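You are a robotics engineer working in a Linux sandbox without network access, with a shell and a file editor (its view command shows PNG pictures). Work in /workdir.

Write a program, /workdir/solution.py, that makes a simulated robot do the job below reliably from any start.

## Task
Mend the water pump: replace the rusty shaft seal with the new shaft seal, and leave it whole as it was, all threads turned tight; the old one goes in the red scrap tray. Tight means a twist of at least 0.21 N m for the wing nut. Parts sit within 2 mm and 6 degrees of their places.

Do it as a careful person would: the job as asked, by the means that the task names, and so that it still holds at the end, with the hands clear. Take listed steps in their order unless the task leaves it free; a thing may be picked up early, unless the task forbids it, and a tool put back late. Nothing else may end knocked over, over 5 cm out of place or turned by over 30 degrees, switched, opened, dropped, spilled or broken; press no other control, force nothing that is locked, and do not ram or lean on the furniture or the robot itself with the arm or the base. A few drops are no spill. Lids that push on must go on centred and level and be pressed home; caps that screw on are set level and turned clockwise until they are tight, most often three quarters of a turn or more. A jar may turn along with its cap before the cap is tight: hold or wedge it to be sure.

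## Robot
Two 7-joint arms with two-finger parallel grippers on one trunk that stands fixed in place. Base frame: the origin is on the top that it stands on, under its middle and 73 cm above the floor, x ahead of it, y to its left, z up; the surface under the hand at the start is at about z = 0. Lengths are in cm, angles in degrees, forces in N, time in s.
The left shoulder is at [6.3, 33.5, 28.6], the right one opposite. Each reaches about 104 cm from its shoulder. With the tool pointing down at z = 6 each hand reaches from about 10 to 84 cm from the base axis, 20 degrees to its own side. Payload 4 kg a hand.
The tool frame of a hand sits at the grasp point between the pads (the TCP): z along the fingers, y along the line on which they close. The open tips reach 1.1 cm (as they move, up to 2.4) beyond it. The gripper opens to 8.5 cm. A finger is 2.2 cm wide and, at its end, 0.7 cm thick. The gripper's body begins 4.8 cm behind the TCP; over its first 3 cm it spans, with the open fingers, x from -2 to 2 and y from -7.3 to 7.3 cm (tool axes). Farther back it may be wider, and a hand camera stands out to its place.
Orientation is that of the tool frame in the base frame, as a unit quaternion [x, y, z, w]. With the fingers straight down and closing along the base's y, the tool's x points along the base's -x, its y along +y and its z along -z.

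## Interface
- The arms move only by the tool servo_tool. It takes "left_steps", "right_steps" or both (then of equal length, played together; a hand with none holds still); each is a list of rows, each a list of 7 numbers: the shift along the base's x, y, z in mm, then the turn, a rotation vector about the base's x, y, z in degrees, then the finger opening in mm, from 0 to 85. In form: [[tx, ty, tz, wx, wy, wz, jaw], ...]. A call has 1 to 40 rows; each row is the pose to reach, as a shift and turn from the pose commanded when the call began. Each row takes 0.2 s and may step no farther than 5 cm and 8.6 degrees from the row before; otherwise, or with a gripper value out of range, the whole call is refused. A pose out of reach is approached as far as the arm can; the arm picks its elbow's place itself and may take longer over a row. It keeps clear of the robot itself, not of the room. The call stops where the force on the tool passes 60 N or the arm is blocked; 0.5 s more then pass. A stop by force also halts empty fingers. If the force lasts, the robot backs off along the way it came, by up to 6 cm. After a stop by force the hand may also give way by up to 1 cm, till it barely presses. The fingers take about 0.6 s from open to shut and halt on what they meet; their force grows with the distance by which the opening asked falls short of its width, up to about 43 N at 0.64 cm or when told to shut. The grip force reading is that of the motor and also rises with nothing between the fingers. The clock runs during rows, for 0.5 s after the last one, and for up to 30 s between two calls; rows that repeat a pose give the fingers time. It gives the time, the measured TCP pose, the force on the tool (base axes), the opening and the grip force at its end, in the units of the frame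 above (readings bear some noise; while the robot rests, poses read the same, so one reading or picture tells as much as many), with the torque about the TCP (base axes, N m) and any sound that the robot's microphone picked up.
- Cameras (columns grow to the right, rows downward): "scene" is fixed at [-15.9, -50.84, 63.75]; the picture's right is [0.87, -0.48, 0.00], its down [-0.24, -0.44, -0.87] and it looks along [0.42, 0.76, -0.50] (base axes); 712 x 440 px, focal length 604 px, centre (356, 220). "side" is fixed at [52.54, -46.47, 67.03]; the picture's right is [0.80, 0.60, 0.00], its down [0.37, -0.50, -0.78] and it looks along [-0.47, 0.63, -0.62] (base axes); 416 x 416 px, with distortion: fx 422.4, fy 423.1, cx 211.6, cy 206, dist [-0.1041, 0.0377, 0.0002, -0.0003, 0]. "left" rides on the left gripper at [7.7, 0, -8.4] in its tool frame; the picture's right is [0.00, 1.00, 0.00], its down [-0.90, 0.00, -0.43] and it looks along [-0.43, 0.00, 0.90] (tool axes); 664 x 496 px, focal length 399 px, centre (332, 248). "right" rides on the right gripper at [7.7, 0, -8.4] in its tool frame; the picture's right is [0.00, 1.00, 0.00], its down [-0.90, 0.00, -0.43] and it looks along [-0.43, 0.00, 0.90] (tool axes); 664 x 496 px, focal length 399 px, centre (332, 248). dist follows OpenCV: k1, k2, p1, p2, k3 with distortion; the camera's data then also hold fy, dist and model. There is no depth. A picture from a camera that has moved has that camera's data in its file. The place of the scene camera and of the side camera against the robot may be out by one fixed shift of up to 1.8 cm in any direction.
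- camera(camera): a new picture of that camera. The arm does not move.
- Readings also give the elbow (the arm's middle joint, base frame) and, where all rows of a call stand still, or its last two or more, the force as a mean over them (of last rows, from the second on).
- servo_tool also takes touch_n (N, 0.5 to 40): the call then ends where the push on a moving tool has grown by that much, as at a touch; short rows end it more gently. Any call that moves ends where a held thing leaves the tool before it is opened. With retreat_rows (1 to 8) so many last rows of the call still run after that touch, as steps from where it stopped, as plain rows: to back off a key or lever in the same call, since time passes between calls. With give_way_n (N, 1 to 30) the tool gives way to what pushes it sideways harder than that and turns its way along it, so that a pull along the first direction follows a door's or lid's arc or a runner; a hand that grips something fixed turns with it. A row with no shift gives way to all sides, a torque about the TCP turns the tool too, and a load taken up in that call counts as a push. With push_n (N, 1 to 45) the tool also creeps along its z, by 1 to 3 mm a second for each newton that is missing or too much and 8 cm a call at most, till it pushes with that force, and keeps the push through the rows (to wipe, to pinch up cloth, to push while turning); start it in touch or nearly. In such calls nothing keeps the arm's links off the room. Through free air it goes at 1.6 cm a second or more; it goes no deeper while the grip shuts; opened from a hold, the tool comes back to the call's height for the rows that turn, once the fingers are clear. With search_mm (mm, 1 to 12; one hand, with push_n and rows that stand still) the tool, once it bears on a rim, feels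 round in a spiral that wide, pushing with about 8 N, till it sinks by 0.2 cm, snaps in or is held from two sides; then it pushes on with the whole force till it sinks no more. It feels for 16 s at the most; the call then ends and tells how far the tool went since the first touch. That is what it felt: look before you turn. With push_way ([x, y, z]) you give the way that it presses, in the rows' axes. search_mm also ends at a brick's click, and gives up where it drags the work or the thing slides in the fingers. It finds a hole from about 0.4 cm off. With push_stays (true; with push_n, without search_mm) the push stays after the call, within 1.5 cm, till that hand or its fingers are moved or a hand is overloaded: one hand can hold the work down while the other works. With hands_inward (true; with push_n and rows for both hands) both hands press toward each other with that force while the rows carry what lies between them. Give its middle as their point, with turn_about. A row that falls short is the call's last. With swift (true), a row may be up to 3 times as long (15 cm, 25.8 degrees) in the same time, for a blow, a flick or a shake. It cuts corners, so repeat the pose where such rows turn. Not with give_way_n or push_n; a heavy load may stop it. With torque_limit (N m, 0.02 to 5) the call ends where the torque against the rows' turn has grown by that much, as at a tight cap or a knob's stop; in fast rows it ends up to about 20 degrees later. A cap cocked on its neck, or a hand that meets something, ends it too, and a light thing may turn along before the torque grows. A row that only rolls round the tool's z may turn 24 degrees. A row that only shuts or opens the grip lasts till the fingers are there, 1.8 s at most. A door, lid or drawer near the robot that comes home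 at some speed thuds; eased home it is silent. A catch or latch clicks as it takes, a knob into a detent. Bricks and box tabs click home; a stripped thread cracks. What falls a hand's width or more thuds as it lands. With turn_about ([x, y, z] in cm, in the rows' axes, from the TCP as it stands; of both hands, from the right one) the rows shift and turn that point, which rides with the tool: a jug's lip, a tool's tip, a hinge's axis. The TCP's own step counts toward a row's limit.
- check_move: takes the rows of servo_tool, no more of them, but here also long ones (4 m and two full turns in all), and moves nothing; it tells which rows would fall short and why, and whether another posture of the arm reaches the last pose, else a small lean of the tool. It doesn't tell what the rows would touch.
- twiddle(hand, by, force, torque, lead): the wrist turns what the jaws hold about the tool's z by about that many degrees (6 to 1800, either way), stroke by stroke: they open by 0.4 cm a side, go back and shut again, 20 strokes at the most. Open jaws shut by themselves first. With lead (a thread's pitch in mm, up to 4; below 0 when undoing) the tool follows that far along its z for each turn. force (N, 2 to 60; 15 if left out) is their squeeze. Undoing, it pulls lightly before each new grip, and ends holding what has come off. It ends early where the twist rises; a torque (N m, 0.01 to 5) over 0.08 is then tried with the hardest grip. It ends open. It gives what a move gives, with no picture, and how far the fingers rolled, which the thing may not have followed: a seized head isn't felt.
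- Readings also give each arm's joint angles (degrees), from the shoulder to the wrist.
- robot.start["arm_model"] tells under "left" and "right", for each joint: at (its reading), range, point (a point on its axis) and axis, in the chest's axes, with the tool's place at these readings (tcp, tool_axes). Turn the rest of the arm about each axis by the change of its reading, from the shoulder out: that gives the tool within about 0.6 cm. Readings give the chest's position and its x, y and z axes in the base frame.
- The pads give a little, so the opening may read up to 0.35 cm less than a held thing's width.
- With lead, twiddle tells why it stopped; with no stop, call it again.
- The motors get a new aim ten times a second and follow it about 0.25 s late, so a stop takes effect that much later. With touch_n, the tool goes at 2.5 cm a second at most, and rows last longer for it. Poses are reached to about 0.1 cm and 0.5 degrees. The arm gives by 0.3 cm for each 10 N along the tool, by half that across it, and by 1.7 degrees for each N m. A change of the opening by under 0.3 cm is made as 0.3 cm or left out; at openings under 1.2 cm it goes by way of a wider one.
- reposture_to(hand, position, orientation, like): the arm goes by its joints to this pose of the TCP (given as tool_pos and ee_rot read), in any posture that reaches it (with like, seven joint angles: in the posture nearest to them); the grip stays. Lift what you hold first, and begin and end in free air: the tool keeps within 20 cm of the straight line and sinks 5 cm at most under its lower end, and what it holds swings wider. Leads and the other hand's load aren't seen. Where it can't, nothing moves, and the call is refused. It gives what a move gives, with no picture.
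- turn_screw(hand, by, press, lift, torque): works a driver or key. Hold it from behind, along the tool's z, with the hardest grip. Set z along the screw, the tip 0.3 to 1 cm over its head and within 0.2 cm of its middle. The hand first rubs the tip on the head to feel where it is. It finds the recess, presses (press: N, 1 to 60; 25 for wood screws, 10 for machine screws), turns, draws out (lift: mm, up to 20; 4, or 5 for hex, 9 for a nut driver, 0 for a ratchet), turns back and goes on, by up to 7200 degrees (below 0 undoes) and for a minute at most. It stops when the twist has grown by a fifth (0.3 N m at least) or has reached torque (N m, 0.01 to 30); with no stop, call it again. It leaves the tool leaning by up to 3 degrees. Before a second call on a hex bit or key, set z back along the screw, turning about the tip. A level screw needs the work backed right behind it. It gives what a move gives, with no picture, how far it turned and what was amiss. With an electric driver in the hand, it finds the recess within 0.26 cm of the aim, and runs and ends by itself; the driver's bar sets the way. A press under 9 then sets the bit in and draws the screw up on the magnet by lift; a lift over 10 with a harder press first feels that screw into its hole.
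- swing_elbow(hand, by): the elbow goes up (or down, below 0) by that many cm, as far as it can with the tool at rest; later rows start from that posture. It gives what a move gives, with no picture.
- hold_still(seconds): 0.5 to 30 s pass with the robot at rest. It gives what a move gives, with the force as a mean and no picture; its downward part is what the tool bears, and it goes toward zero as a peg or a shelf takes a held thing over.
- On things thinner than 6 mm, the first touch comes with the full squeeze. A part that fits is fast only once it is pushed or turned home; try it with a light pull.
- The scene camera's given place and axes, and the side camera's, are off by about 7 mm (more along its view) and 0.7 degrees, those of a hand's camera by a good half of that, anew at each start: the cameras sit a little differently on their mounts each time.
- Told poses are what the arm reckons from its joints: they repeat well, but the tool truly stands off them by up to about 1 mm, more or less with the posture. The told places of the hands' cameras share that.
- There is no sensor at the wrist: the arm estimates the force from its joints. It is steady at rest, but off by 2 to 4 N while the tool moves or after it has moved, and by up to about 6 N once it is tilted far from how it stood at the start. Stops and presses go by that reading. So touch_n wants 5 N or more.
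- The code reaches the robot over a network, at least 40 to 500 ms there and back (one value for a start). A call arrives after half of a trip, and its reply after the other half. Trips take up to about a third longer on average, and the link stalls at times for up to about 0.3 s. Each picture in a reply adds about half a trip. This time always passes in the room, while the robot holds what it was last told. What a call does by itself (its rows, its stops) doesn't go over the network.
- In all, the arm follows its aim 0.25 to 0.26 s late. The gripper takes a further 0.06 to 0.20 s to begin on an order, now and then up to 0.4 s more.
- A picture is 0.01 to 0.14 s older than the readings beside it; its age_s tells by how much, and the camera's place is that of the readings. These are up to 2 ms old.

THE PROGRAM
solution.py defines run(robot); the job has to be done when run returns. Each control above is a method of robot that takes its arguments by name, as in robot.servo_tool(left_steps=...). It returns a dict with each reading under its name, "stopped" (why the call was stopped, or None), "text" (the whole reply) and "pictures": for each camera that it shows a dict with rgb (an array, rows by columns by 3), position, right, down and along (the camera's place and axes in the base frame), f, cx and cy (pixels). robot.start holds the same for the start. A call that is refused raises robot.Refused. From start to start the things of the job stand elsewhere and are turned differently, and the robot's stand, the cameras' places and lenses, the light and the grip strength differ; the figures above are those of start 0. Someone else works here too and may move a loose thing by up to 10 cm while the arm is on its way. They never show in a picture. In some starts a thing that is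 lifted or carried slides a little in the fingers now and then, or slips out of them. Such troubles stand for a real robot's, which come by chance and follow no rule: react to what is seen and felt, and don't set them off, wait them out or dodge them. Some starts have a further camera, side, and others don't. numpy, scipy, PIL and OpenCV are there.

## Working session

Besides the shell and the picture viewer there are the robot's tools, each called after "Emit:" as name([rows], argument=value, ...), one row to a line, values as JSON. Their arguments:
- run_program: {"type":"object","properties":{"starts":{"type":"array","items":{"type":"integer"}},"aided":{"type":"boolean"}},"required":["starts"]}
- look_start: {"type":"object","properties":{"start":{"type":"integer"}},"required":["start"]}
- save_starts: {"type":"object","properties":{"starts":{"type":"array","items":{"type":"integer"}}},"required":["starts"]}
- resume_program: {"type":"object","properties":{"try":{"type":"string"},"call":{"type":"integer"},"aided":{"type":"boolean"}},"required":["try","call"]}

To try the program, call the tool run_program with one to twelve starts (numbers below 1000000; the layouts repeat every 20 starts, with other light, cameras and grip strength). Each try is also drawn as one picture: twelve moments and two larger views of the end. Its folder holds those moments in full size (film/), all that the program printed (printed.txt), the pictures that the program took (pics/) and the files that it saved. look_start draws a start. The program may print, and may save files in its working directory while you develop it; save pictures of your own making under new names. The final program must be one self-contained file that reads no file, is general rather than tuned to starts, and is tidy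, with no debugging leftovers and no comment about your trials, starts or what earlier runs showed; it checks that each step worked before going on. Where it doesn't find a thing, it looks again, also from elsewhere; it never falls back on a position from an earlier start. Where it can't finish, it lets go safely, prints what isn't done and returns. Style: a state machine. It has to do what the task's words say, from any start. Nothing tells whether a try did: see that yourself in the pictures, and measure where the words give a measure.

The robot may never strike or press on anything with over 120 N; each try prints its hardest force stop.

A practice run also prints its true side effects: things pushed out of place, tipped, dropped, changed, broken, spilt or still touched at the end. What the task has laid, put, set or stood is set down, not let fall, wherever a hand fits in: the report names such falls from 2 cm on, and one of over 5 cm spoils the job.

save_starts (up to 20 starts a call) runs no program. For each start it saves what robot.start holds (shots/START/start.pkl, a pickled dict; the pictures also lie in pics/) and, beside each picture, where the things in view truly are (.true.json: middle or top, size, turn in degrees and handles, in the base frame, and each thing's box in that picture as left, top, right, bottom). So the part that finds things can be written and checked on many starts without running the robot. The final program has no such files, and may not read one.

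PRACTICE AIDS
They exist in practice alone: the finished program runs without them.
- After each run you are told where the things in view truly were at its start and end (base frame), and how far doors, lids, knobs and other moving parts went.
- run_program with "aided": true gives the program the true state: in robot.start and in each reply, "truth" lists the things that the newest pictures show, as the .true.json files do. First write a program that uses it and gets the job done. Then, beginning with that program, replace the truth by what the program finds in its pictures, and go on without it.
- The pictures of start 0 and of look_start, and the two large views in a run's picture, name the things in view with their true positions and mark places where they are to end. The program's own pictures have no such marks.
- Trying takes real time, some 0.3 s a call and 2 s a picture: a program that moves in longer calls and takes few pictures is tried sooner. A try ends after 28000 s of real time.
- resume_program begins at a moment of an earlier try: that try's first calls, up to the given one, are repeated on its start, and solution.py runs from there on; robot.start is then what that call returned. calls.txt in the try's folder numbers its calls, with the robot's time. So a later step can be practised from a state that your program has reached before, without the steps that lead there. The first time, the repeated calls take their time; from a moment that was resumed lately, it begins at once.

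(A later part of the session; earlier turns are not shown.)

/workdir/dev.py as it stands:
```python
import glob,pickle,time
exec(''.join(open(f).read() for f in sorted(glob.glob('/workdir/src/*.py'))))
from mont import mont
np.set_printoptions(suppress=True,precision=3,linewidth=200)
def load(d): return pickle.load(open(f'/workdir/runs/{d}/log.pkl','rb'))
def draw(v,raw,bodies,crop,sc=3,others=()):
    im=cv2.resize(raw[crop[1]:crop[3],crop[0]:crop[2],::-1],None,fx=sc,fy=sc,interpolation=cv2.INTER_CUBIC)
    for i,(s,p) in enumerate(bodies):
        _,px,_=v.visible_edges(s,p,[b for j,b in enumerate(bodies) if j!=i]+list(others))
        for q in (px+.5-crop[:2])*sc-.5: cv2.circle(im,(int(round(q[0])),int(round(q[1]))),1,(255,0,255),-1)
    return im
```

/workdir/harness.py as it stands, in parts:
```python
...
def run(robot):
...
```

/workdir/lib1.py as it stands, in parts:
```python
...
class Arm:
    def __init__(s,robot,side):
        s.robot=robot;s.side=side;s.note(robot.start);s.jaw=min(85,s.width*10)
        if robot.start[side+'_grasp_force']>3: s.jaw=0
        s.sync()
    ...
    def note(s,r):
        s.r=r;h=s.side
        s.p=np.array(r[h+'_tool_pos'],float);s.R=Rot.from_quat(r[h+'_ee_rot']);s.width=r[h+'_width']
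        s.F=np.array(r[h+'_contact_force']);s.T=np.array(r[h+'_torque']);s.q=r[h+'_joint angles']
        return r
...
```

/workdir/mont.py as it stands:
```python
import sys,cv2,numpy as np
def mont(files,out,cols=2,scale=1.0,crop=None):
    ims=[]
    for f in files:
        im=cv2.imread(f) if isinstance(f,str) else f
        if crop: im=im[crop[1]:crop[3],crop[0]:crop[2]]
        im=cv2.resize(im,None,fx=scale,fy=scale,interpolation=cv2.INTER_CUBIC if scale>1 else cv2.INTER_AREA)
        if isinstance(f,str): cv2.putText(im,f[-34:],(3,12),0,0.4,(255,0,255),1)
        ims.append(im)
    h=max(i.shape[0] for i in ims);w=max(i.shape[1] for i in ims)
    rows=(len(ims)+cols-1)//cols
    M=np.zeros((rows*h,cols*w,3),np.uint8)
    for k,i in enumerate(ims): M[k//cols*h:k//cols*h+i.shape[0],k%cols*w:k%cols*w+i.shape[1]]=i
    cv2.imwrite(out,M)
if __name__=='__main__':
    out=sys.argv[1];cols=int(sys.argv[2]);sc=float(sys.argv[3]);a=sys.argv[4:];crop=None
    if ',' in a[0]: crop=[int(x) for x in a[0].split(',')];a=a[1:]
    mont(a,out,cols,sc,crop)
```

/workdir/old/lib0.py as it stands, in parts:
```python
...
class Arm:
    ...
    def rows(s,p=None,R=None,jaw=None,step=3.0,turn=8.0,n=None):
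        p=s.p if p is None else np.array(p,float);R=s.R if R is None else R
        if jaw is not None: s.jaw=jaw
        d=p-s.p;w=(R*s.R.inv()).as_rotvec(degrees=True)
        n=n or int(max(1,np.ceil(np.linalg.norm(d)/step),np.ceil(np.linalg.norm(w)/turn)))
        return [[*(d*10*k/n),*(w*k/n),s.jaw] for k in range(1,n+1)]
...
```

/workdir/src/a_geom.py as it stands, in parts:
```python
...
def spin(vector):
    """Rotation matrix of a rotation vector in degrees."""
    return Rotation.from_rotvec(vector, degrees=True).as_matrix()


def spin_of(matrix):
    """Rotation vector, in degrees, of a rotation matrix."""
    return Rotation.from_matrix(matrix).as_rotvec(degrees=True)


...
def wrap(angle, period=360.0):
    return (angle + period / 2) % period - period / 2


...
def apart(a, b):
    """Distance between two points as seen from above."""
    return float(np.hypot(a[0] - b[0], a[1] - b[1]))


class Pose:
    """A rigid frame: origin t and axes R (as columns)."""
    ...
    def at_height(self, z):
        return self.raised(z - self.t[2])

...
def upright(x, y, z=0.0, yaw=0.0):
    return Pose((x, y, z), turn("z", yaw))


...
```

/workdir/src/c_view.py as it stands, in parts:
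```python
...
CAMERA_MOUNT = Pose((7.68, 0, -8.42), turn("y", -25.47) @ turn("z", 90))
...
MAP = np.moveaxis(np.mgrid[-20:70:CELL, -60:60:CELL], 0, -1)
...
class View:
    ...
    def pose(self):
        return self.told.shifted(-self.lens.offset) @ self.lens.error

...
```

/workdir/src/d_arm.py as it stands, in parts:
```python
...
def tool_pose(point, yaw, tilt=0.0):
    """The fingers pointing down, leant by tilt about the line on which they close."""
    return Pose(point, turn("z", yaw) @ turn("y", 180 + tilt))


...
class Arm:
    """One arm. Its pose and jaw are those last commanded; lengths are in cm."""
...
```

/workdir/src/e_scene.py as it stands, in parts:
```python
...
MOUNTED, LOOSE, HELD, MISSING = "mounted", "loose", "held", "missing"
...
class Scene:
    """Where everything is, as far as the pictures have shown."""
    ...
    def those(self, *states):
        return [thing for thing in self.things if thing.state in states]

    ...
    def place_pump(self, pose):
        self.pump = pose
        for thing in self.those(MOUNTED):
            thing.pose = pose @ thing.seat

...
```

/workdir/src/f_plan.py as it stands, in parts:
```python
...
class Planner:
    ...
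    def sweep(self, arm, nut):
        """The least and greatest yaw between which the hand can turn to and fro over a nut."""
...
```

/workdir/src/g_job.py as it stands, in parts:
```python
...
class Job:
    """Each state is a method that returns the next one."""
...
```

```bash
        self.arm.set_jaw(WIDE_OPEN)
        places = [scene.pump((x, y, 0))[:2] for x, y in ((-4, -13), (-4, 13), (-13, 0), (11, 0))]
        places = [thing.pose.t[:2]] * 3 + places if thing.pose else places
        places += [(x, y) for x in (30, 5) for y in (-25, 25)] + [(40, 0), (25, 42), (25, -42)]
        used = []
        for place in places:
            point = np.r_[place, 1.0]
            for arm in (self.arm, self.planner.other(self.arm)):
                tools = [tool for distance in (34, 26) for tool in self.planner.lookouts(arm, point, distance)
                         if all(apart(tool(CAMERA_MOUNT.t), eye) > 10 for eye in used)]
                if tools:
                    self.use(arm)
                    self.planner.travel(arm, tools[0])
                    used.append(self.look()[0].pose.t)
                    break
            if thing.state != MISSING:
                return self.choose
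        raise Stuck(f"could not find the {thing.name}")

    # ---- deciding

    def choose(self):
        """Takes the next step from the state that the pump is in."""
        scene = self.scene
        if scene.old_seal.state == MOUNTED:
            stack = (*scene.nuts, scene.cover, scene.impeller, scene.old_seal)
            self.thing = next(thing for thing in stack if thing.state == MOUNTED)
            self.target = TO_TRAY if self.thing is scene.old_seal else TO_BENCH
        elif not scene.scrapped():
            self.thing, self.target = scene.old_seal, TO_TRAY
        elif scene.unfinished():
            self.thing, self.target = scene.unfinished()[0], TO_PUMP
        else:
            return self.withdraw
        if self.target == TO_TRAY and scene.tray.state == MISSING:
            self.thing = scene.tray
        if self.thing.state == MISSING:
            return self.search
        if self.thing.state == MOUNTED and self.target == TO_PUMP:
            return self.tighten if self.thing.threaded else self.start_thread
        return self.undo if self.thing.threaded else self.plan

    def goals(self, arm):
        """Groups of poses in which the thing may end, the better groups first."""
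        scene, thing, yaws = self.scene, self.thing, range(0, 360, 20)
        if self.target == TO_BENCH:
            return [[upright(*spot, 0, yaw) for yaw in yaws] for spot in scene.free_spots(thing, arm)]
        if self.target == TO_TRAY:
            return [[scene.tray.pose @ upright(x, 0, TRAY_FLOOR, yaw) for yaw in yaws] for x in (0, 2.5, -2.5)]
        seat = scene.pump @ thing.seat
        if thing in scene.nuts:
            sweep = self.planner.sweep(arm, thing)
            return [[upright(*seat.t, sweep[1] - back + half) for half in (0, 180)] for back in (10, 50) if sweep]
        return [[seat.turned(yaw) for yaw in yaws]] if thing.kind.period == 0 else [[seat]]

    def plan(self):
        """Picks an arm and a grasp; if none takes the thing all the way, it goes by the bench."""
        thing, target = self.thing, self.target
        self.count(f"bring the {thing.name} to the {target}", 12)
        arms = (self.main_arm, self.planner.other(self.main_arm))
        options = [(target, arm, tilt) for arm in arms for tilt in (0, 15, 30)]
        if target == TO_PUMP:
            options = options[:2] + [(TO_BENCH, arm, tilt) for tilt in (0, 15, 30, 45) for arm in arms]
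        for self.target, arm, tilt in options:
            self.grasp = self.planner.transfer(arm, thing, self.goals(self.main_arm), tilt, self.shunned)
            if self.grasp:
                self.use(arm)
                return self.approach
        raise Stuck(f"no hand can get at the {thing.name}")

    # ---- moving a thing

    def approach(self):
        """Goes over the thing and makes sure that it is still there."""
        arm, thing = self.arm, self.thing
        tool = thing.pose @ self.grasp
        self.shunned.append((arm, tool))
        arm.set_jaw(opening(thing))
        self.planner.travel(arm, tool.raised(HOVER))
        view, shown = self.look()
        if thing.state == MOUNTED:
            self.scene.inspect(view, thing)
        elif thing not in shown:
            return self.choose
        self.shunned.pop()
        now = thing.pose @ self.grasp
        if apart(now.t, tool.t) > 1 or np.linalg.norm(spin_of(now.R @ tool.R.T)) > 20:
            return self.choose
        return self.take if np.isfinite(self.planner.crowding(arm, now, thing)) else self.choose

    def take(self):
        """Closes on the thing and lifts it clear."""
        arm, thing = self.arm, self.thing
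        tool = thing.pose @ self.grasp
        self.shunned.append((arm, tool))
        arm.glide(tool.raised(HOVER - 1.5))
        if arm.feel(tool.t[2], 10) > 0.2:
            raise Setback(f"the fingers met something over the {thing.name}")
        arm.set_jaw(0)
        if abs(arm.width - thing.kind.width) > 0.35:
            raise Setback(f"the fingers did not get the {thing.name}")
        self.shunned.pop()
        if thing.state == MOUNTED and arm.feel(tool.t[2] + thing.pin_top - thing.pose.t[2] + 0.5, 15) > 0.3:
            if arm.width > 1:
                arm.glide(tool)
                thing.threaded = thing in self.scene.nuts
                raise Setback(f"the {thing.name} does not come off")
        thing.state = HELD
        arm.glide(arm.pose.raised(2.2), step=1)
        return self.carry

    def check_hold(self, view):
        """Measures how the thing sits in the fingers."""
        thing, tool = self.thing, view.tool
        others, expected = self.scene.bodies(thing), tool @ self.grasp.inverse()
        score, thing.pose = settle(view, thing.kind, expected, (0.2, 0.1, 0.02, 0.3, 0.3, 4), others, 0.3, tool.R)
        slid, pose = settle(view, thing.kind, expected, (0.5, 0.1, 0.5, 2, 10, 5), others, 1.2, tool.R)
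        if slid > score + 0.04:
            score, thing.pose = slid, pose
        if score > SURE - 0.15:
            self.grasp = thing.pose.inverse() @ tool
        return score > SURE - 0.15

    def carry(self):
        """Brings the thing over its goal, and there looks at both."""
        arm, thing, scene = self.arm, self.thing, self.scene
        self.count(f"carry the {thing.name}", 20)
        thing.pose = arm.pose @ self.grasp.inverse()
        if arm.width < 0.2:
            raise Setback(f"the {thing.name} has slipped out")
        self.goal = self.planner.landing(arm, thing, self.grasp, self.goals(self.main_arm))
        if not self.goal:
            self.target = TO_BENCH
            return self.carry
        rise = thing.pin_top - self.goal.t[2] + 2.2 if self.target == TO_PUMP else HOVER
        tray = scene.tray.pose
        self.planner.travel(arm, (self.goal @ self.grasp).raised(rise), (thing.kind.shape, self.grasp.inverse()))
        if arm.width < 0.2:
            return self.carry
        view = arm.look()
        if not self.check_hold(view) and self.target == TO_PUMP:
            self.target = TO_BENCH
            return self.carry
        scene.review(view)
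        if self.target == TO_PUMP:
            scene.refit_pump(view)
            self.goal = Pose((scene.pump @ thing.seat).t, self.goal.R)
            return self.mount
        if self.target == TO_TRAY:
            if scene.tray.state == MISSING:
                self.target = TO_BENCH
            return self.set_down if self.target == TO_TRAY and apart(tray.t, scene.tray.pose.t) < 0.7 else self.carry
        room = distance_to(scene.bodies(thing), self.goal(thing.kind.shape.corners), 1).min()
        return self.set_down if room > 0.5 and self.planner.landing(arm, thing, self.grasp, [[self.goal]]) else self.carry

    def release(self, state):
        arm, thing = self.arm, self.thing
        thing.pose, thing.state = self.goal, state
        arm.set_jaw(opening(thing))
        arm.glide(arm.pose.raised(HOVER), step=1.7)

    def set_down(self):
        """Lowers the thing till it stands, and lets go."""
        arm, tool = self.arm, self.goal @ self.grasp
        arm.glide(tool.raised(HOVER - 1.5))
        if all(arm.feel(tool.t[2] - 0.8, force) > 1.5 for force in (6, 9)):
            raise Setback(f"something is under the {self.thing.name}")
        self.release(LOOSE)
        self.look()
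        return self.choose

    def mount(self):
        """Slips the thing over its shaft or studs and presses it home."""
        arm, thing, scene = self.arm, self.thing, self.scene
        if thing in scene.nuts:
            self.goal = self.goal.at_height(THREAD_TOP)
        tool = self.goal @ self.grasp
        above = tool.raised(thing.pin_top - self.goal.t[2] + 0.8)
        arm.glide(above, step=0.8)
        if arm.feel(tool.t[2] - 0.5, 7) > 0.9:
            arm.press(8, 3, search_mm=4)
        if arm.pose.t[2] > tool.t[2] + 0.4:
            arm.glide(arm.pose.at_height(above.t[2] + 1.4), step=0.8)
            return self.carry
        if thing is scene.new_seal:
            arm.press(25)
            arm.glide(arm.pose.raised(0.05))
        self.release(MOUNTED)
        if abs(scene.inspect(arm.look(), thing) - self.goal.t[2]) > 0.2:
            raise Stuck(f"the {thing.name} is not on its seat")
        return self.choose

    # ---- the wing nuts

    def over_nut(self, way, across):
        """Goes over the nut, ready to turn it that way. Gives the hand's yaw and where it has to stop."""
        arm, nut = self.main_arm, self.thing
        self.use(arm)
        sweep = self.planner.sweep(arm, nut)
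        if not sweep:
            raise Stuck(f"there is no room to turn the {nut.name}")
        first, last = sweep[::way]

        def aligned():
            return first + way * (way * (nut.pose.yaw + across - first) % 180)

        arm.set_jaw(opening(nut))
        self.planner.travel(arm, tool_pose(nut.pose.t + UP * (HOVER + 2.5), aligned()))
        self.scene.inspect(arm.look(), nut)
        arm.roll(aligned() - (first + wrap(arm.pose.yaw - first - way * 90) + way * 90))
        arm.glide(tool_pose(nut.pose.t + UP * (HOVER + 0.5), aligned()))
        return aligned(), first, last

    def fit_spanner(self, way):
        yaw, first, last = self.over_nut(way, 90 + way * 10)
        if self.arm.feel(self.thing.pose.t[2] + SPANNER_HEIGHT, 10) > 0.2:
            raise Setback(f"the fingers met something over the {self.thing.name}")
        return last - yaw, way * min(abs(last - first), 170 + SPANNER_PLAY)

    def drive(self, angle, **options):
        """Turns the spanner by the angle, following the thread. Tells how much of it is left."""
        arm, nut = self.arm, self.thing
        start = arm.pose
        arm.roll(angle, PITCH * angle / 380, None if arm.jaw == SPANNER_GAP else SPANNER_GAP, **options)
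        left = angle / 2 - wrap(arm.pose.yaw - start.yaw - angle / 2)
        nut.pose = upright(*nut.pose.t[:2], arm.pose.t[2] - SPANNER_HEIGHT,
                           arm.pose.yaw - 90 - np.sign(angle) * SPANNER_PLAY)
        return left

    def leave_nut(self):
        """Lets go of the nut and tells the height of its foot."""
        self.arm.set_jaw(opening(self.thing))
        self.arm.glide(self.arm.pose.raised(HOVER - 1), step=2)
        return self.scene.inspect(self.arm.look(), self.thing)

    def undo(self):
        """Turns a nut off its thread; it stays loose on the stud."""
        arm, nut = self.arm, self.thing
        self.count(f"undo the {nut.name}", 5)
        angle, stroke = self.fit_spanner(1)
        nut.tight = False
        needed = 360 * max(THREAD_TOP - nut.pose.t[2], 0) / PITCH + 180
        for _ in range(60):
            left = self.drive(angle)
            needed -= angle - left
            angle = left
            if left < 10:
                if needed < 0:
                    break
                top = THREAD_TOP + SPANNER_HEIGHT
                arm.roll(left - stroke, min(top - arm.pose.t[2], 0), opening(nut))
                needed, angle = needed + stroke - 180, stroke
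        nut.threaded = self.leave_nut() < THREAD_TOP - 0.15
        return self.choose

    def start_thread(self):
        """Presses a nut lightly on its thread and turns it in."""
        arm, nut = self.arm, self.thing
        self.count(f"start the {nut.name} on its thread", 5)
        yaw, _, last = self.over_nut(-1, 0)
        if arm.feel((nut.pose @ grasps(nut, 0)[0]).t[2], 10) > 0.2:
            raise Setback(f"the fingers met something over the {nut.name}")
        arm.set_jaw(0)
        arm.glide(arm.pose.raised(-0.08))
        arm.roll(last - yaw, -0.07)
        nut.pose = upright(*nut.pose.t, arm.pose.yaw)
        nut.threaded = True
        self.leave_nut()
        return self.run_down

    def run_down(self):
        """Spins a started nut down to about a turn over its seat."""
        arm, nut = self.arm, self.thing
        angle, stroke = self.fit_spanner(-1)
        for k in range(2 * THREAD_TURNS - 3):
            if k:
                arm.roll(-stroke, 0, opening(nut))
            if self.drive(stroke if k else angle, torque_limit=0.5) < -5 or arm.squeeze > SEATED_SQUEEZE:
                break
        nut.threaded = self.leave_nut() < THREAD_TOP - 0.02 * k
        return self.choose

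    def tighten(self):
        """Turns a nut on in small steps till its twist pries the fingers hard enough."""
        arm, nut = self.arm, self.thing
        self.count(f"tighten the {nut.name}", 6)
        angle, stroke = self.fit_spanner(-1)
        arm.set_jaw(SPANNER_GAP)
        for _ in range(90):
            if arm.squeeze >= TIGHT_SQUEEZE:
                break
            if angle > -3:
                arm.roll(angle - stroke, 0, opening(nut))
                arm.set_jaw(SPANNER_GAP)
                angle = stroke
            step = max(angle, -4 if arm.squeeze > SEATED_SQUEEZE else -12)
            angle -= step - self.drive(step)
        firm = arm.squeeze >= TIGHT_SQUEEZE
        height = self.leave_nut()
        nut.threaded, nut.tight = height < THREAD_TOP - 0.1, firm and height < NUT_SEAT + 0.15
        return self.choose

    # ---- setbacks and the end

    def recover(self):
        """Backs off after a setback and takes stock of the hand."""
        self.count("get past the setbacks", 30)
        arm, thing = self.arm, self.thing
        if not self.main_arm.lens.calibrated:
            return self.survey
        if thing and thing.state == HELD:
            arm.set_jaw(0)
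            thing.pose = arm.pose @ self.grasp.inverse()
            if arm.width > 0.2:
                arm.glide(arm.pose.raised(3), step=1)
                return self.carry
            thing.state = MISSING
        arm.set_jaw(max(arm.jaw, opening(thing)) if thing else WIDE_OPEN)
        arm.glide(arm.pose.raised(HOVER if arm.pose.t[2] < 22 else 0), step=1.7)
        self.look()
        return self.choose

    def let_go(self):
        """Sets down what the hand still holds, and takes the hand away."""
        arm, thing = self.arm, self.thing
        if thing and thing.state == HELD:
            spots = self.scene.free_spots(thing, arm)
            tools = [tool_pose((*spot, 14), arm.pose.yaw + yaw) for spot in spots for yaw in (0, 90, 180, 270)]
            for tool in [tool for tool in tools if arm.reaches(tool)][:1]:
                self.planner.travel(arm, tool, (thing.kind.shape, self.grasp.inverse()))
            arm.feel(2.5, 7)
        arm.set_jaw(min(arm.width + 2.5, WIDE_OPEN))
        arm.feel(max(arm.pose.t[2], 26), 15)
        return self.report

    def withdraw(self):
        self.arm.feel(32, 15)
        return self.report

    def report(self):
        scene = self.scene
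        left = [f"the {thing.name} is not " + ("tight" if thing.state == MOUNTED else "on the pump")
                for thing in scene.unfinished()]
        left += ["the rusty seal is not in the scrap tray"] * (not scene.scrapped())
        print("Not done: " + "; ".join(left) + "." if left else "The pump is mended.")


def run(robot):
    Job(robot).run()
E
python3 - <<'E'
s=open('/workdir/src/e_scene.py').read()
s=s.replace('''    def over_tray(''','''    def shift_pump(self, move):
        self.pump = move @ self.pump
        for thing in self.those(MOUNTED):
            thing.pose = move @ thing.pose

    def assembly(self):
        return [(PUMP, self.pump)] + [thing.body for thing in self.those(MOUNTED)]

    def unfinished(self):
        """The parts that are not yet in place, in the order in which they go on."""
        return [thing for thing in (self.new_seal, self.impeller, self.cover, *self.nuts)
                if thing.state != MOUNTED or thing in self.nuts and not thing.tight]

    def over_tray(''')
i=s.index('        move = fit([view], [(PUMP');j=s.index('    def review')
s=s[:i]+'''        self.shift_pump(fit([view], [(PUMP, self.pump)] + [t.body for t in riders],
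                            self.pump, (0.1, 0.1, 0, 0, 0, 0), others))

    def inspect(self, view, thing):
        """Measures the turn and the height of a part on its pin; returns the height of its foot."""
        self.refit_pump(view, thing)
        kind, others, seat = thing.kind, self.bodies(thing), self.pump @ thing.seat
        freedom = (0.02, 0.02, 0.3, 0, 0, 10 * (kind.period > 0))
        score, pose = settle(view, kind, upright(*seat.t[:2], thing.pose.t[2], thing.pose.yaw), freedom, others)
        if score < SURE + 0.15:
            guesses = [seat.at_height(z).turned(yaw) for z in np.arange(seat.t[2], thing.pin_top, 0.3)
                       for yaw in range(0, kind.period % 360 or 1, 12)]
            guesses = best(((view.edge_score([(kind.shape, p)], others), p) for p in guesses), 3)
            score, pose = best([(score, pose)] + [settle(view, kind, p, freedom, others) for _, p in guesses])[0]
        if score < SURE - 0.15:
            thing.state, thing.threaded, thing.tight = MISSING, False, False
            raise Setback(f"the {thing.name} is not on the pump")
        thing.pose = upright(*seat.t[:2], pose.t[2], pose.yaw)
        return pose.t[2]

'''+s[j:]
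open('/workdir/src/e_scene.py','w').write(s)
s=open('/workdir/src/a_geom.py').read()
s=s.replace("import numpy as np\nimport cv2\n",'''"""Mends the water pump: nuts, cover and impeller off, seals changed, all put back and tightened.

The hand cameras find each thing by fitting a model of its shape to their pictures.
A state machine (Job) takes each next step from what is then on the pump.
Lengths are in cm, angles in degrees and forces in N, all in the base frame unless said otherwise.
"""

from collections import Counter

import cv2
import numpy as np
''')
open('/workdir/src/a_geom.py','w').write(s)
E
cat > harness.py <<'E'

# ======== dev harness (not part of the final program)
import pickle as _pk, time as _tm, traceback as _tb, base64 as _b64, zlib as _zl, io as _io
np.set_printoptions(suppress=True,precision=2,linewidth=200)
CFG=dict(stop=None,snap=None,hook=None)
_S=dict(n=0,t=0,log=[],snaps={},truth=None,pic=0,last=None)
def _fp(p): return 'None' if p is None else '(%.2f %.2f %.2f y%.1f l%.1f)'%(*p.t,wrap(p.yaw),p.lean)
class _Proxy:
    def __init__(s,robot): s._r=robot;s.start=robot.start;s.Refused=robot.Refused
    def __getattr__(s,name):
        def call(**k):
            _S['n']+=1
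            try: r=getattr(s._r,name)(**k)
            except s.Refused as e:
                _S['log'].append((name,k,str(e)));print('   !! refused',name,str(e)[:300]);raise
            q={a:b for a,b in r.items() if a!='pictures'};q['pictures']={c:{a:b for a,b in p.items() if a!='rgb'} for c,p in (r.get('pictures') or {}).items()}
            _S['log'].append((name,k,q));_S['t']=r.get('t',_S['t'])
            if name=='camera': _S['truth']=r.get('truth');_S['pic']+=1
            else:
                ex=[l for l in r['text'].split('\n') if l and not l.startswith(('t:','left_','right_','chest')) and 'allow a turn' not in l and 'changed by as much as was asked' not in l]
                if ex: print('   >> #%d'%_S['n'],name,' | '.join(ex)[:330])
            return r
        return call
class _P(_pk.Pickler):
    def persistent_id(s,o):
        if isinstance(o,_Proxy): return ('robot',)
        if isinstance(o,View): return ('none',)
        if isinstance(o,Kind): return ('kind',[k for k,v in KINDS.items() if v is o][0])
        if isinstance(o,type) and globals().get(o.__name__) is o and o.__name__!='Counter': return ('cls',o.__name__)
        if isinstance(o,np.ndarray) and o.ndim==3: return ('none',)
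def _dump(job):
    f=_io.BytesIO();_P(f).dump(job);return _zl.compress(f.getvalue())
def _undump(b,robot):
    class U(_pk.Unpickler):
        def persistent_load(s,i): return {'robot':lambda:robot,'none':lambda:None,'kind':lambda:KINDS[i[1]],'cls':lambda:globals()[i[1]]}[i[0]]()
    job=U(_io.BytesIO(_zl.decompress(b))).load();job.overviews=[];return job
_TN={'cover':'cover','impeller':'impeller','rusty seal':'rusty','new seal':'new shaft','scrap tray':'tray'}
def _true(thing):
    T=[t for t in _S['truth'] or [] if _TN.get(thing.name,'nut') in t['name'] and 'centre' in t]
    if not T or thing.pose is None: return ''
    c=thing.pose((thing.kind.shape.low+thing.kind.shape.high)/2);t=min(T,key=lambda t:np.linalg.norm(c-t['centre']))
    return 'err %s ty%.0f tl%s'%(c-t['centre'],wrap(t['yaw']+90),t['tilt'])
def _wrap(cls,name,before=None,after=None):
    f=getattr(cls,name)
    def g(*a,**k):
        m=before(*a,**k) if before else None
        r=f(*a,**k)
        if after: after(r,m,*a,**k)
        return r
    g.__name__=name;setattr(cls,name,g)
class _Stop(BaseException): pass
def _state(name):
    def before(job):
        print('[%s] #%d t%.0f cpu%.0f'%(name,_S['n'],_S['t'],_tm.process_time()),job.arm.side,job.thing and job.thing.name,job.target,_fp(job.arm.pose),'w%.2f'%job.arm.width)
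        _S['snaps'].setdefault(_S['n'],(name,_S['pic'],_dump(job)))
        if CFG['stop'] and CFG['stop'](name,job): raise _Stop()
    _wrap(Job,name,before)
import inspect as _in
for _n in STATES: _state(_n)
def _rv(shown,m,scene,view,*a):
    for t,(st,p) in zip(scene.things,m):
        if t.state!=st or (p is not None and np.linalg.norm(p.t-t.pose.t)>.25): print('   pic%d review'%(_S['pic']-1),t.name,st,'->',t.state,_fp(t.pose),'s%.2f'%view.score(t.kind,t.pose,scene.bodies(t)),_true(t))
_wrap(Scene,'review',lambda s,*a:[(t.state,t.pose) for t in s.things],_rv)
_wrap(Scene,'inspect',None,lambda r,m,s,v,t:print('   pic%d inspect'%(_S['pic']-1),t.name,_fp(t.pose),'s%.2f'%v.score(t.kind,t.pose,s.bodies(t)),_true(t)))
_wrap(Job,'check_hold',lambda j,v:v.tool@j.grasp.inverse(),lambda r,m,j,v:print('   pic%d hold'%(_S['pic']-1),r,_fp(j.thing.pose),'slid',(j.thing.middle-m(j.thing.kind.middle))@v.tool.R,spin_of(j.thing.pose.R@m.R.T)@v.tool.R,'s%.2f'%v.score(j.thing.kind,j.thing.pose,j.scene.bodies(j.thing)),_true(j.thing)))
_wrap(Job,'calibrate',None,lambda r,m,j:print('   calibrated',j.arm.side,_fp(j.scene.pump),j.arm.lens.error.t,spin_of(j.arm.lens.error.R),'leaflet',_fp(j.scene.leaflet)))
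_wrap(Arm,'feel',None,lambda r,m,a,z,f:r>.01 and print('   feel short %.2f at z %.2f'%(r,a.pose.t[2]),a.reading('contact_force')))
_wrap(Job,'drive',None,lambda r,m,j,a,**k:(j.arm.squeeze>2.5 or abs(r)>1) and print('   drive %.0f left %.0f g%.1f'%(a,r,j.arm.squeeze),j.arm.reading('torque')[2],j.arm.reading('contact_force')))
def run(robot):
    robot=_Proxy(robot)
    try:
        if CFG['snap']:
            name,_,b=_pk.loads(_b64.b64decode(CFG['snap']));job=_undump(b,robot);state=getattr(job,name)
        else: job=Job(robot);state=None
        if CFG['hook']: state=CFG['hook'](job) or state
        if state: job.survey=state
        job.run()
    except _Stop: print('dev stop')
    except Exception: print(_tb.format_exc())
    finally:
        if not CFG.get('offline'):
            _pk.dump(dict(start={k:v for k,v in robot.start.items() if k!='pictures'},log=_S['log'],snaps=_S['snaps']),open('log.pkl','wb'));print('\n'*2000)
E
sed -i 's/    def run(self, state=None):/    def run(self):/; s/        state = state or self.survey/        state = self.survey/' src/g_job.py
cat > build.py <<'E'
"""build.py final | dev [extra.py ...] [@run:call]"""
import sys,glob,re,pickle,base64
def source(): return ''.join(open(f).read() for f in sorted(glob.glob('/workdir/src/*.py')))
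def dev_source():
    s=source();job=s[s.index('class Job'):]
    names=re.findall(r'    def (\w+)\(self\):',job)
    states=[n for n in names if re.search(r'self\.%s\b(?!\()'%n,job)]
    return s+'\nSTATES=%r\n'%states+open('/workdir/harness.py').read()
if __name__=='__main__':
    s=source() if sys.argv[1]=='final' else dev_source()
    for a in sys.argv[2:]:
        if a[0]=='@':
            run,n=a[1:].split(':');s+="\nCFG['snap']=%r\n"%base64.b64encode(pickle.dumps(pickle.load(open(f'/workdir/runs/{run}/log.pkl','rb'))['snaps'][int(n)]))
        else: s+='\n'+(open(a).read() if a.endswith('.py') else a)+'\n'
    open('/workdir/solution.py','w').write(s);exec(s,{'__name__':'x'});print(len(s.split('\n')),'lines')
E
python3 build.py dev "CFG['stop']=lambda n,j:n=='undo'"; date
```

```text
1566 lines
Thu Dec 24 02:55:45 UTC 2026
```

Emit:
run_program(starts=[0,6], aided=true)

```text
start 0: the program ran to its end; ended at 49 s after 17 calls; force stops 0; side effects: none; picture: runs/014_start0/film.png
truly, at the start (base frame, cm): new shaft seal middle [28.1, 5.7, 0.8], turned -69.0 degrees; brass impeller middle [24.0, -7.0, 13.2], turned -90.0 degrees; pump cover middle [22.8, -7.0, 13.4], turned -90.0 degrees; wing nut middle [24.0, -1.4, 15.0], turned -90.0 degrees; wing nut middle [24.0, -12.6, 15.0], turned -90.0 degrees; red scrap tray top [23.8, 16.3, 0.4], turned 98.0 degrees; leaflet middle [42.8, 6.3, 13.3], turned -91.0 degrees; red scrap tray middle [23.8, 16.3, 1.5], turned 98.0 degrees
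truly, at the end (base frame, cm): new shaft seal middle [28.1, 5.7, 0.8], turned -69.0 degrees; brass impeller middle [24.0, -7.0, 13.2], turned -90.0 degrees; pump cover middle [22.8, -7.0, 13.4], turned -90.0 degrees; wing nut middle [24.0, -1.4, 15.0], turned -90.0 degrees; wing nut middle [24.0, -12.6, 15.0], turned -90.0 degrees; red scrap tray top [23.8, 16.3, 0.4], turned 98.0 degrees; leaflet middle [42.8, 6.3, 13.3], turned -91.0 degrees; red scrap tray middle [23.8, 16.3, 1.5], turned 98.0 degrees
tray missing -> loose (23.79 16.30 -0.00 y97.7 l0.0) s0.85 err [-0.01  0.   -0.  ] ty-172 tl0
   pic5 review new seal missing -> loose (28.09 5.75 -0.00 y0.0 l0.0) s0.79 err [-0.01  0.05 -0.05] ty21 tl0
   calibrated left (24.01 -6.99 0.00 y-0.0 l0.0) [0.01 0.16 0.15] [0.04 0.1  0.22] leaflet (34.33 6.98 0.00 y-2.1 l0.0)
[choose] #17 t49 cpu21 left None None (26.89 -4.11 24.50 y-116.0 l180.0) w8.51
[undo] #17 t49 cpu21 left first wing nut bench (26.89 -4.11 24.50 y-116.0 l180.0) w8.51
dev stop

start 6: the program ran to its end; ended at 53 s after 17 calls; force stops 0; side effects: none; picture: runs/014_start6/film.png
truly, at the start (base frame, cm): new shaft seal middle [14.9, -25.6, 0.8], turned 119.0 degrees; pump cover middle [17.8, -17.0, 13.4], turned -90.0 degrees; wing nut middle [19.0, -11.4, 15.0], turned -90.0 degrees; wing nut middle [19.0, -22.6, 15.0], turned -90.0 degrees; red scrap tray top [16.7, 3.0, 0.4], turned 17.0 degrees; leaflet middle [42.1, -19.8, 13.3], turned -72.0 degrees
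truly, at the end (base frame, cm): new shaft seal middle [14.9, -25.6, 0.8], turned 119.0 degrees; brass impeller middle [19.0, -17.0, 13.2], turned -90.0 degrees; pump cover middle [17.8, -17.0, 13.4], turned -90.0 degrees; wing nut middle [19.0, -11.4, 15.0], turned -90.0 degrees; wing nut middle [19.0, -22.6, 15.0], turned -90.0 degrees; red scrap tray top [16.7, 3.0, 0.4], turned 17.0 degrees; leaflet middle [42.1, -19.8, 13.3], turned -72.0 degrees; red scrap tray middle [16.7, 3.0, 1.5], turned 17.0 degrees
sing -> loose (16.73 3.00 0.00 y16.6 l0.0) s0.84 err [0.03 0.   0.  ] ty107 tl0
   pic5 review new seal missing -> loose (14.90 -25.60 -0.00 y0.9 l0.0) s0.86 err [ 0.    0.   -0.05] ty-151 tl0
   calibrated left (19.02 -17.00 0.00 y0.0 l0.0) [ 0.31 -0.24 -0.29] [-0.29  0.24  0.11] leaflet (33.74 -22.90 0.00 y19.6 l0.0)
[choose] #17 t53 cpu15 left None None (22.09 -14.46 24.50 y-126.6 l180.0) w8.53
[undo] #17 t53 cpu15 left first wing nut bench (22.09 -14.46 24.50 y-126.6 l180.0) w8.53
dev stop
```

```bash
cd /workdir && wc -l src/*
cat > mock.py <<'E'
import os;os.environ['OMP_NUM_THREADS']=os.environ['OPENBLAS_NUM_THREADS']='1'
from dev import *
import json,sys
def layout(s):
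    T={}
    for f in glob.glob(f'/workdir/shots/{s}/pics/*.true.json'):
        j=json.load(open(f))
        for t in (j if isinstance(j,list) else j['things']):
            if 'centre' in t: T[t['name']]=t
    return T
class Robot:
    class Refused(Exception): pass
    def __init__(s):
        s.p={'left':tool_pose((35,13,44),0),'right':tool_pose((33,-17,43),0)};s.w={'left':8.5,'right':8.5};s.t=0;s.g=0;s.start=s.r()
    def r(s,stopped=None):
        d=dict(stopped=stopped,t=s.t,text='')
        for h in s.p: d.update({h+'_tool_pos':s.p[h].t,h+'_ee_rot':Rotation.from_matrix(s.p[h].R).as_quat(),h+'_width':s.w[h],h+'_grasp_force':s.g})
        return d
    def reposture_to(s,hand,position,orientation,like):
        s.p[hand]=Pose(position,Rotation.from_quat(orientation).as_matrix());s.t+=1.5;return s.r()
    def check_move(s,**k): return {'text':'every row is in reach'}
    def servo_tool(s,**k):
        h='left' if 'left_steps' in k else 'right';rows=np.array(k[h+'_steps']);assert 1<=len(rows)<=40
        d=np.diff(np.vstack([np.zeros(7),rows]),axis=0);assert np.linalg.norm(d[:,:3],axis=1).max()<=50
        R=[np.eye(3)]+[spin(r[3:6]) for r in rows];a=max(np.linalg.norm(spin_of(x@y.T)) for x,y in zip(R,R[1:]))
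        assert a<=8.6 or (a<24 and abs(rows[:,3:5]).max()==0),a
        p=s.p[h];s.p[h]=Pose(p.t+rows[-1,:3]/10,R[-1]@p.R);s.t+=.2*len(rows)+.8;j=s.job
        s.w[h]=rows[-1,6]/10 or getattr(j.grasp,'width',j.thing.kind.width);f=sys._getframe();names=[]
        while f: names.append(f.f_code.co_name);f=f.f_back
        s.g=s.g+.5 if 'tighten' in names else 0
        if 'touch_n' in k and j.thing.state==HELD and rows[-1,2]<0: s.p[h]=s.p[h].at_height((j.goal@j.grasp).t[2]);return s.r('touch')
        return s.r()
class FV:
    def __init__(s,arm): s.tool=arm.pose;s.pose=arm.pose@CAMERA_MOUNT
Arm.look=lambda a:FV(a)
Scene.review=lambda s,v,*a:s.those(LOOSE)
Scene.refit_pump=lambda *a:None
def _i(s,v,t): t.pose=t.pose.at_height(min(t.pose.t[2],14.7));return 14.1 if sys._getframe(2).f_code.co_name=='tighten' else t.pose.t[2]
Scene.inspect=_i
Job.check_hold=lambda j,v:True
Job.calibrate=lambda j:setattr(j.arm.lens,'calibrated',True)
_rel=Job.release
def rel(j,st):
    t=j.goal@j.grasp;j.trace.append('%s>%s(%s %.0f,%.0f y%.0f t%.0f)'%(j.thing.name[:3],j.target[0],j.arm.side[0],*j.goal.t[:2],wrap(t.yaw),180-t.lean));_rel(j,st)
Job.release=rel
def make(s):
    T=layout(s);r=Robot();j=r.job=Job(r);sc=j.scene;j.trace=[]
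    c=T['pump cover']['centre'];sc.place_pump(upright(round(c[0]+1.2),c[1]))
    t=T['leaflet'];sc.leaflet=upright(*t['centre'][:2],0,t['yaw']+90)@Pose((-9.3,0,0))
    t=T['red scrap tray'];sc.tray.pose=upright(*t['centre'][:2],0,t['yaw']);sc.tray.state=LOOSE
    t=T.get('new shaft seal',{'centre':[30,-28]});sc.new_seal.pose=upright(*t['centre'][:2]);sc.new_seal.state=LOOSE
    sc.bench=(abs(MAP[...,1])<47)&(MAP[...,0]>2)&(MAP[...,0]<42)
    j.arm=j.main_arm=min(j.arms,key=lambda arm:abs(apart(arm.shoulder,sc.pump.t)-48));j.arm.lens.calibrated=True
    j.survey=j.choose
    return j
if __name__=='__main__':
    for s in map(int,sys.argv[1:]):
        j=make(s);t=time.time();sc=j.scene
        print(s,sc.pump.t[:2],sc.new_seal.pose.t[:2],[np.round(j.planner.sweep(j.arm,n) or 0) for n in sc.nuts],end=' ')
        j.run();print('   ',' '.join(j.trace),'t%.0f cpu%.0f'%(j.robot.t,time.time()-t))
E
(python3 mock.py 0 1 2 3 4 5 6 7 8 9 > v/m1.txt 2>&1 & python3 mock.py 10 11 12 13 14 15 16 17 18 19 > v/m2.txt 2>&1; wait); cat v/m1.txt v/m2.txt | cut -c1-420
```

```text
  198 src/a_geom.py
   84 src/b_shapes.py
  313 src/c_view.py
  156 src/d_arm.py
  155 src/e_scene.py
  122 src/f_plan.py
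  451 src/g_job.py
 1479 total
0 [24. -7.] [28.1  5.7] [array([ 14., 209.]), array([ 20., 215.])] carry: there is no free way
carry: there is no free way
carry: there is no free way
carry: there is no free way
carry: there is no free way
carry: there is no free way
carry: there is no free way
carry: there is no free way
carry: there is no free way
carry: there is no free way
carry: there is no free way
carry: there is no free way
carry: there is no free way
carry: there is no free way
carry: there is no free way
carry: there is no free way
carry: there is no free way
carry: there is no free way
carry: there is no free way
carry: there is no free way
Giving up: could not carry the impeller.
let_go: there is no free way
Not done: the new seal is not on the pump; the impeller is not on the pump; the cover is not on the pump; the first wing nut is not on the pump; the second wing nut is not on the pump; the rusty seal is not in the scrap tray.
    fir>b(l 24,-22 y100 t0) sec>b(l 9,-10 y80 t0) cov>b(l 34,-24 y105 t0) t409 cpu4
Traceback (most recent call last):
  File "/workdir/mock.py", line 58, in <module>
    j=make(s);t=time.time();sc=j.scene
  File "/workdir/mock.py", line 50, in make
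    t=T['red scrap tray'];sc.tray.pose=upright(*t['centre'][:2],0,t['yaw']);sc.tray.state=LOOSE
      ~^^^^^^^^^^^^^^^^^^
KeyError: 'red scrap tray'
Traceback (most recent call last):
  File "/workdir/mock.py", line 58, in <module>
    j=make(s);t=time.time();sc=j.scene
  File "/workdir/mock.py", line 50, in make
    t=T['red scrap tray'];sc.tray.pose=upright(*t['centre'][:2],0,t['yaw']);sc.tray.state=LOOSE
      ~^^^^^^^^^^^^^^^^^^
KeyError: 'red scrap tray'
```

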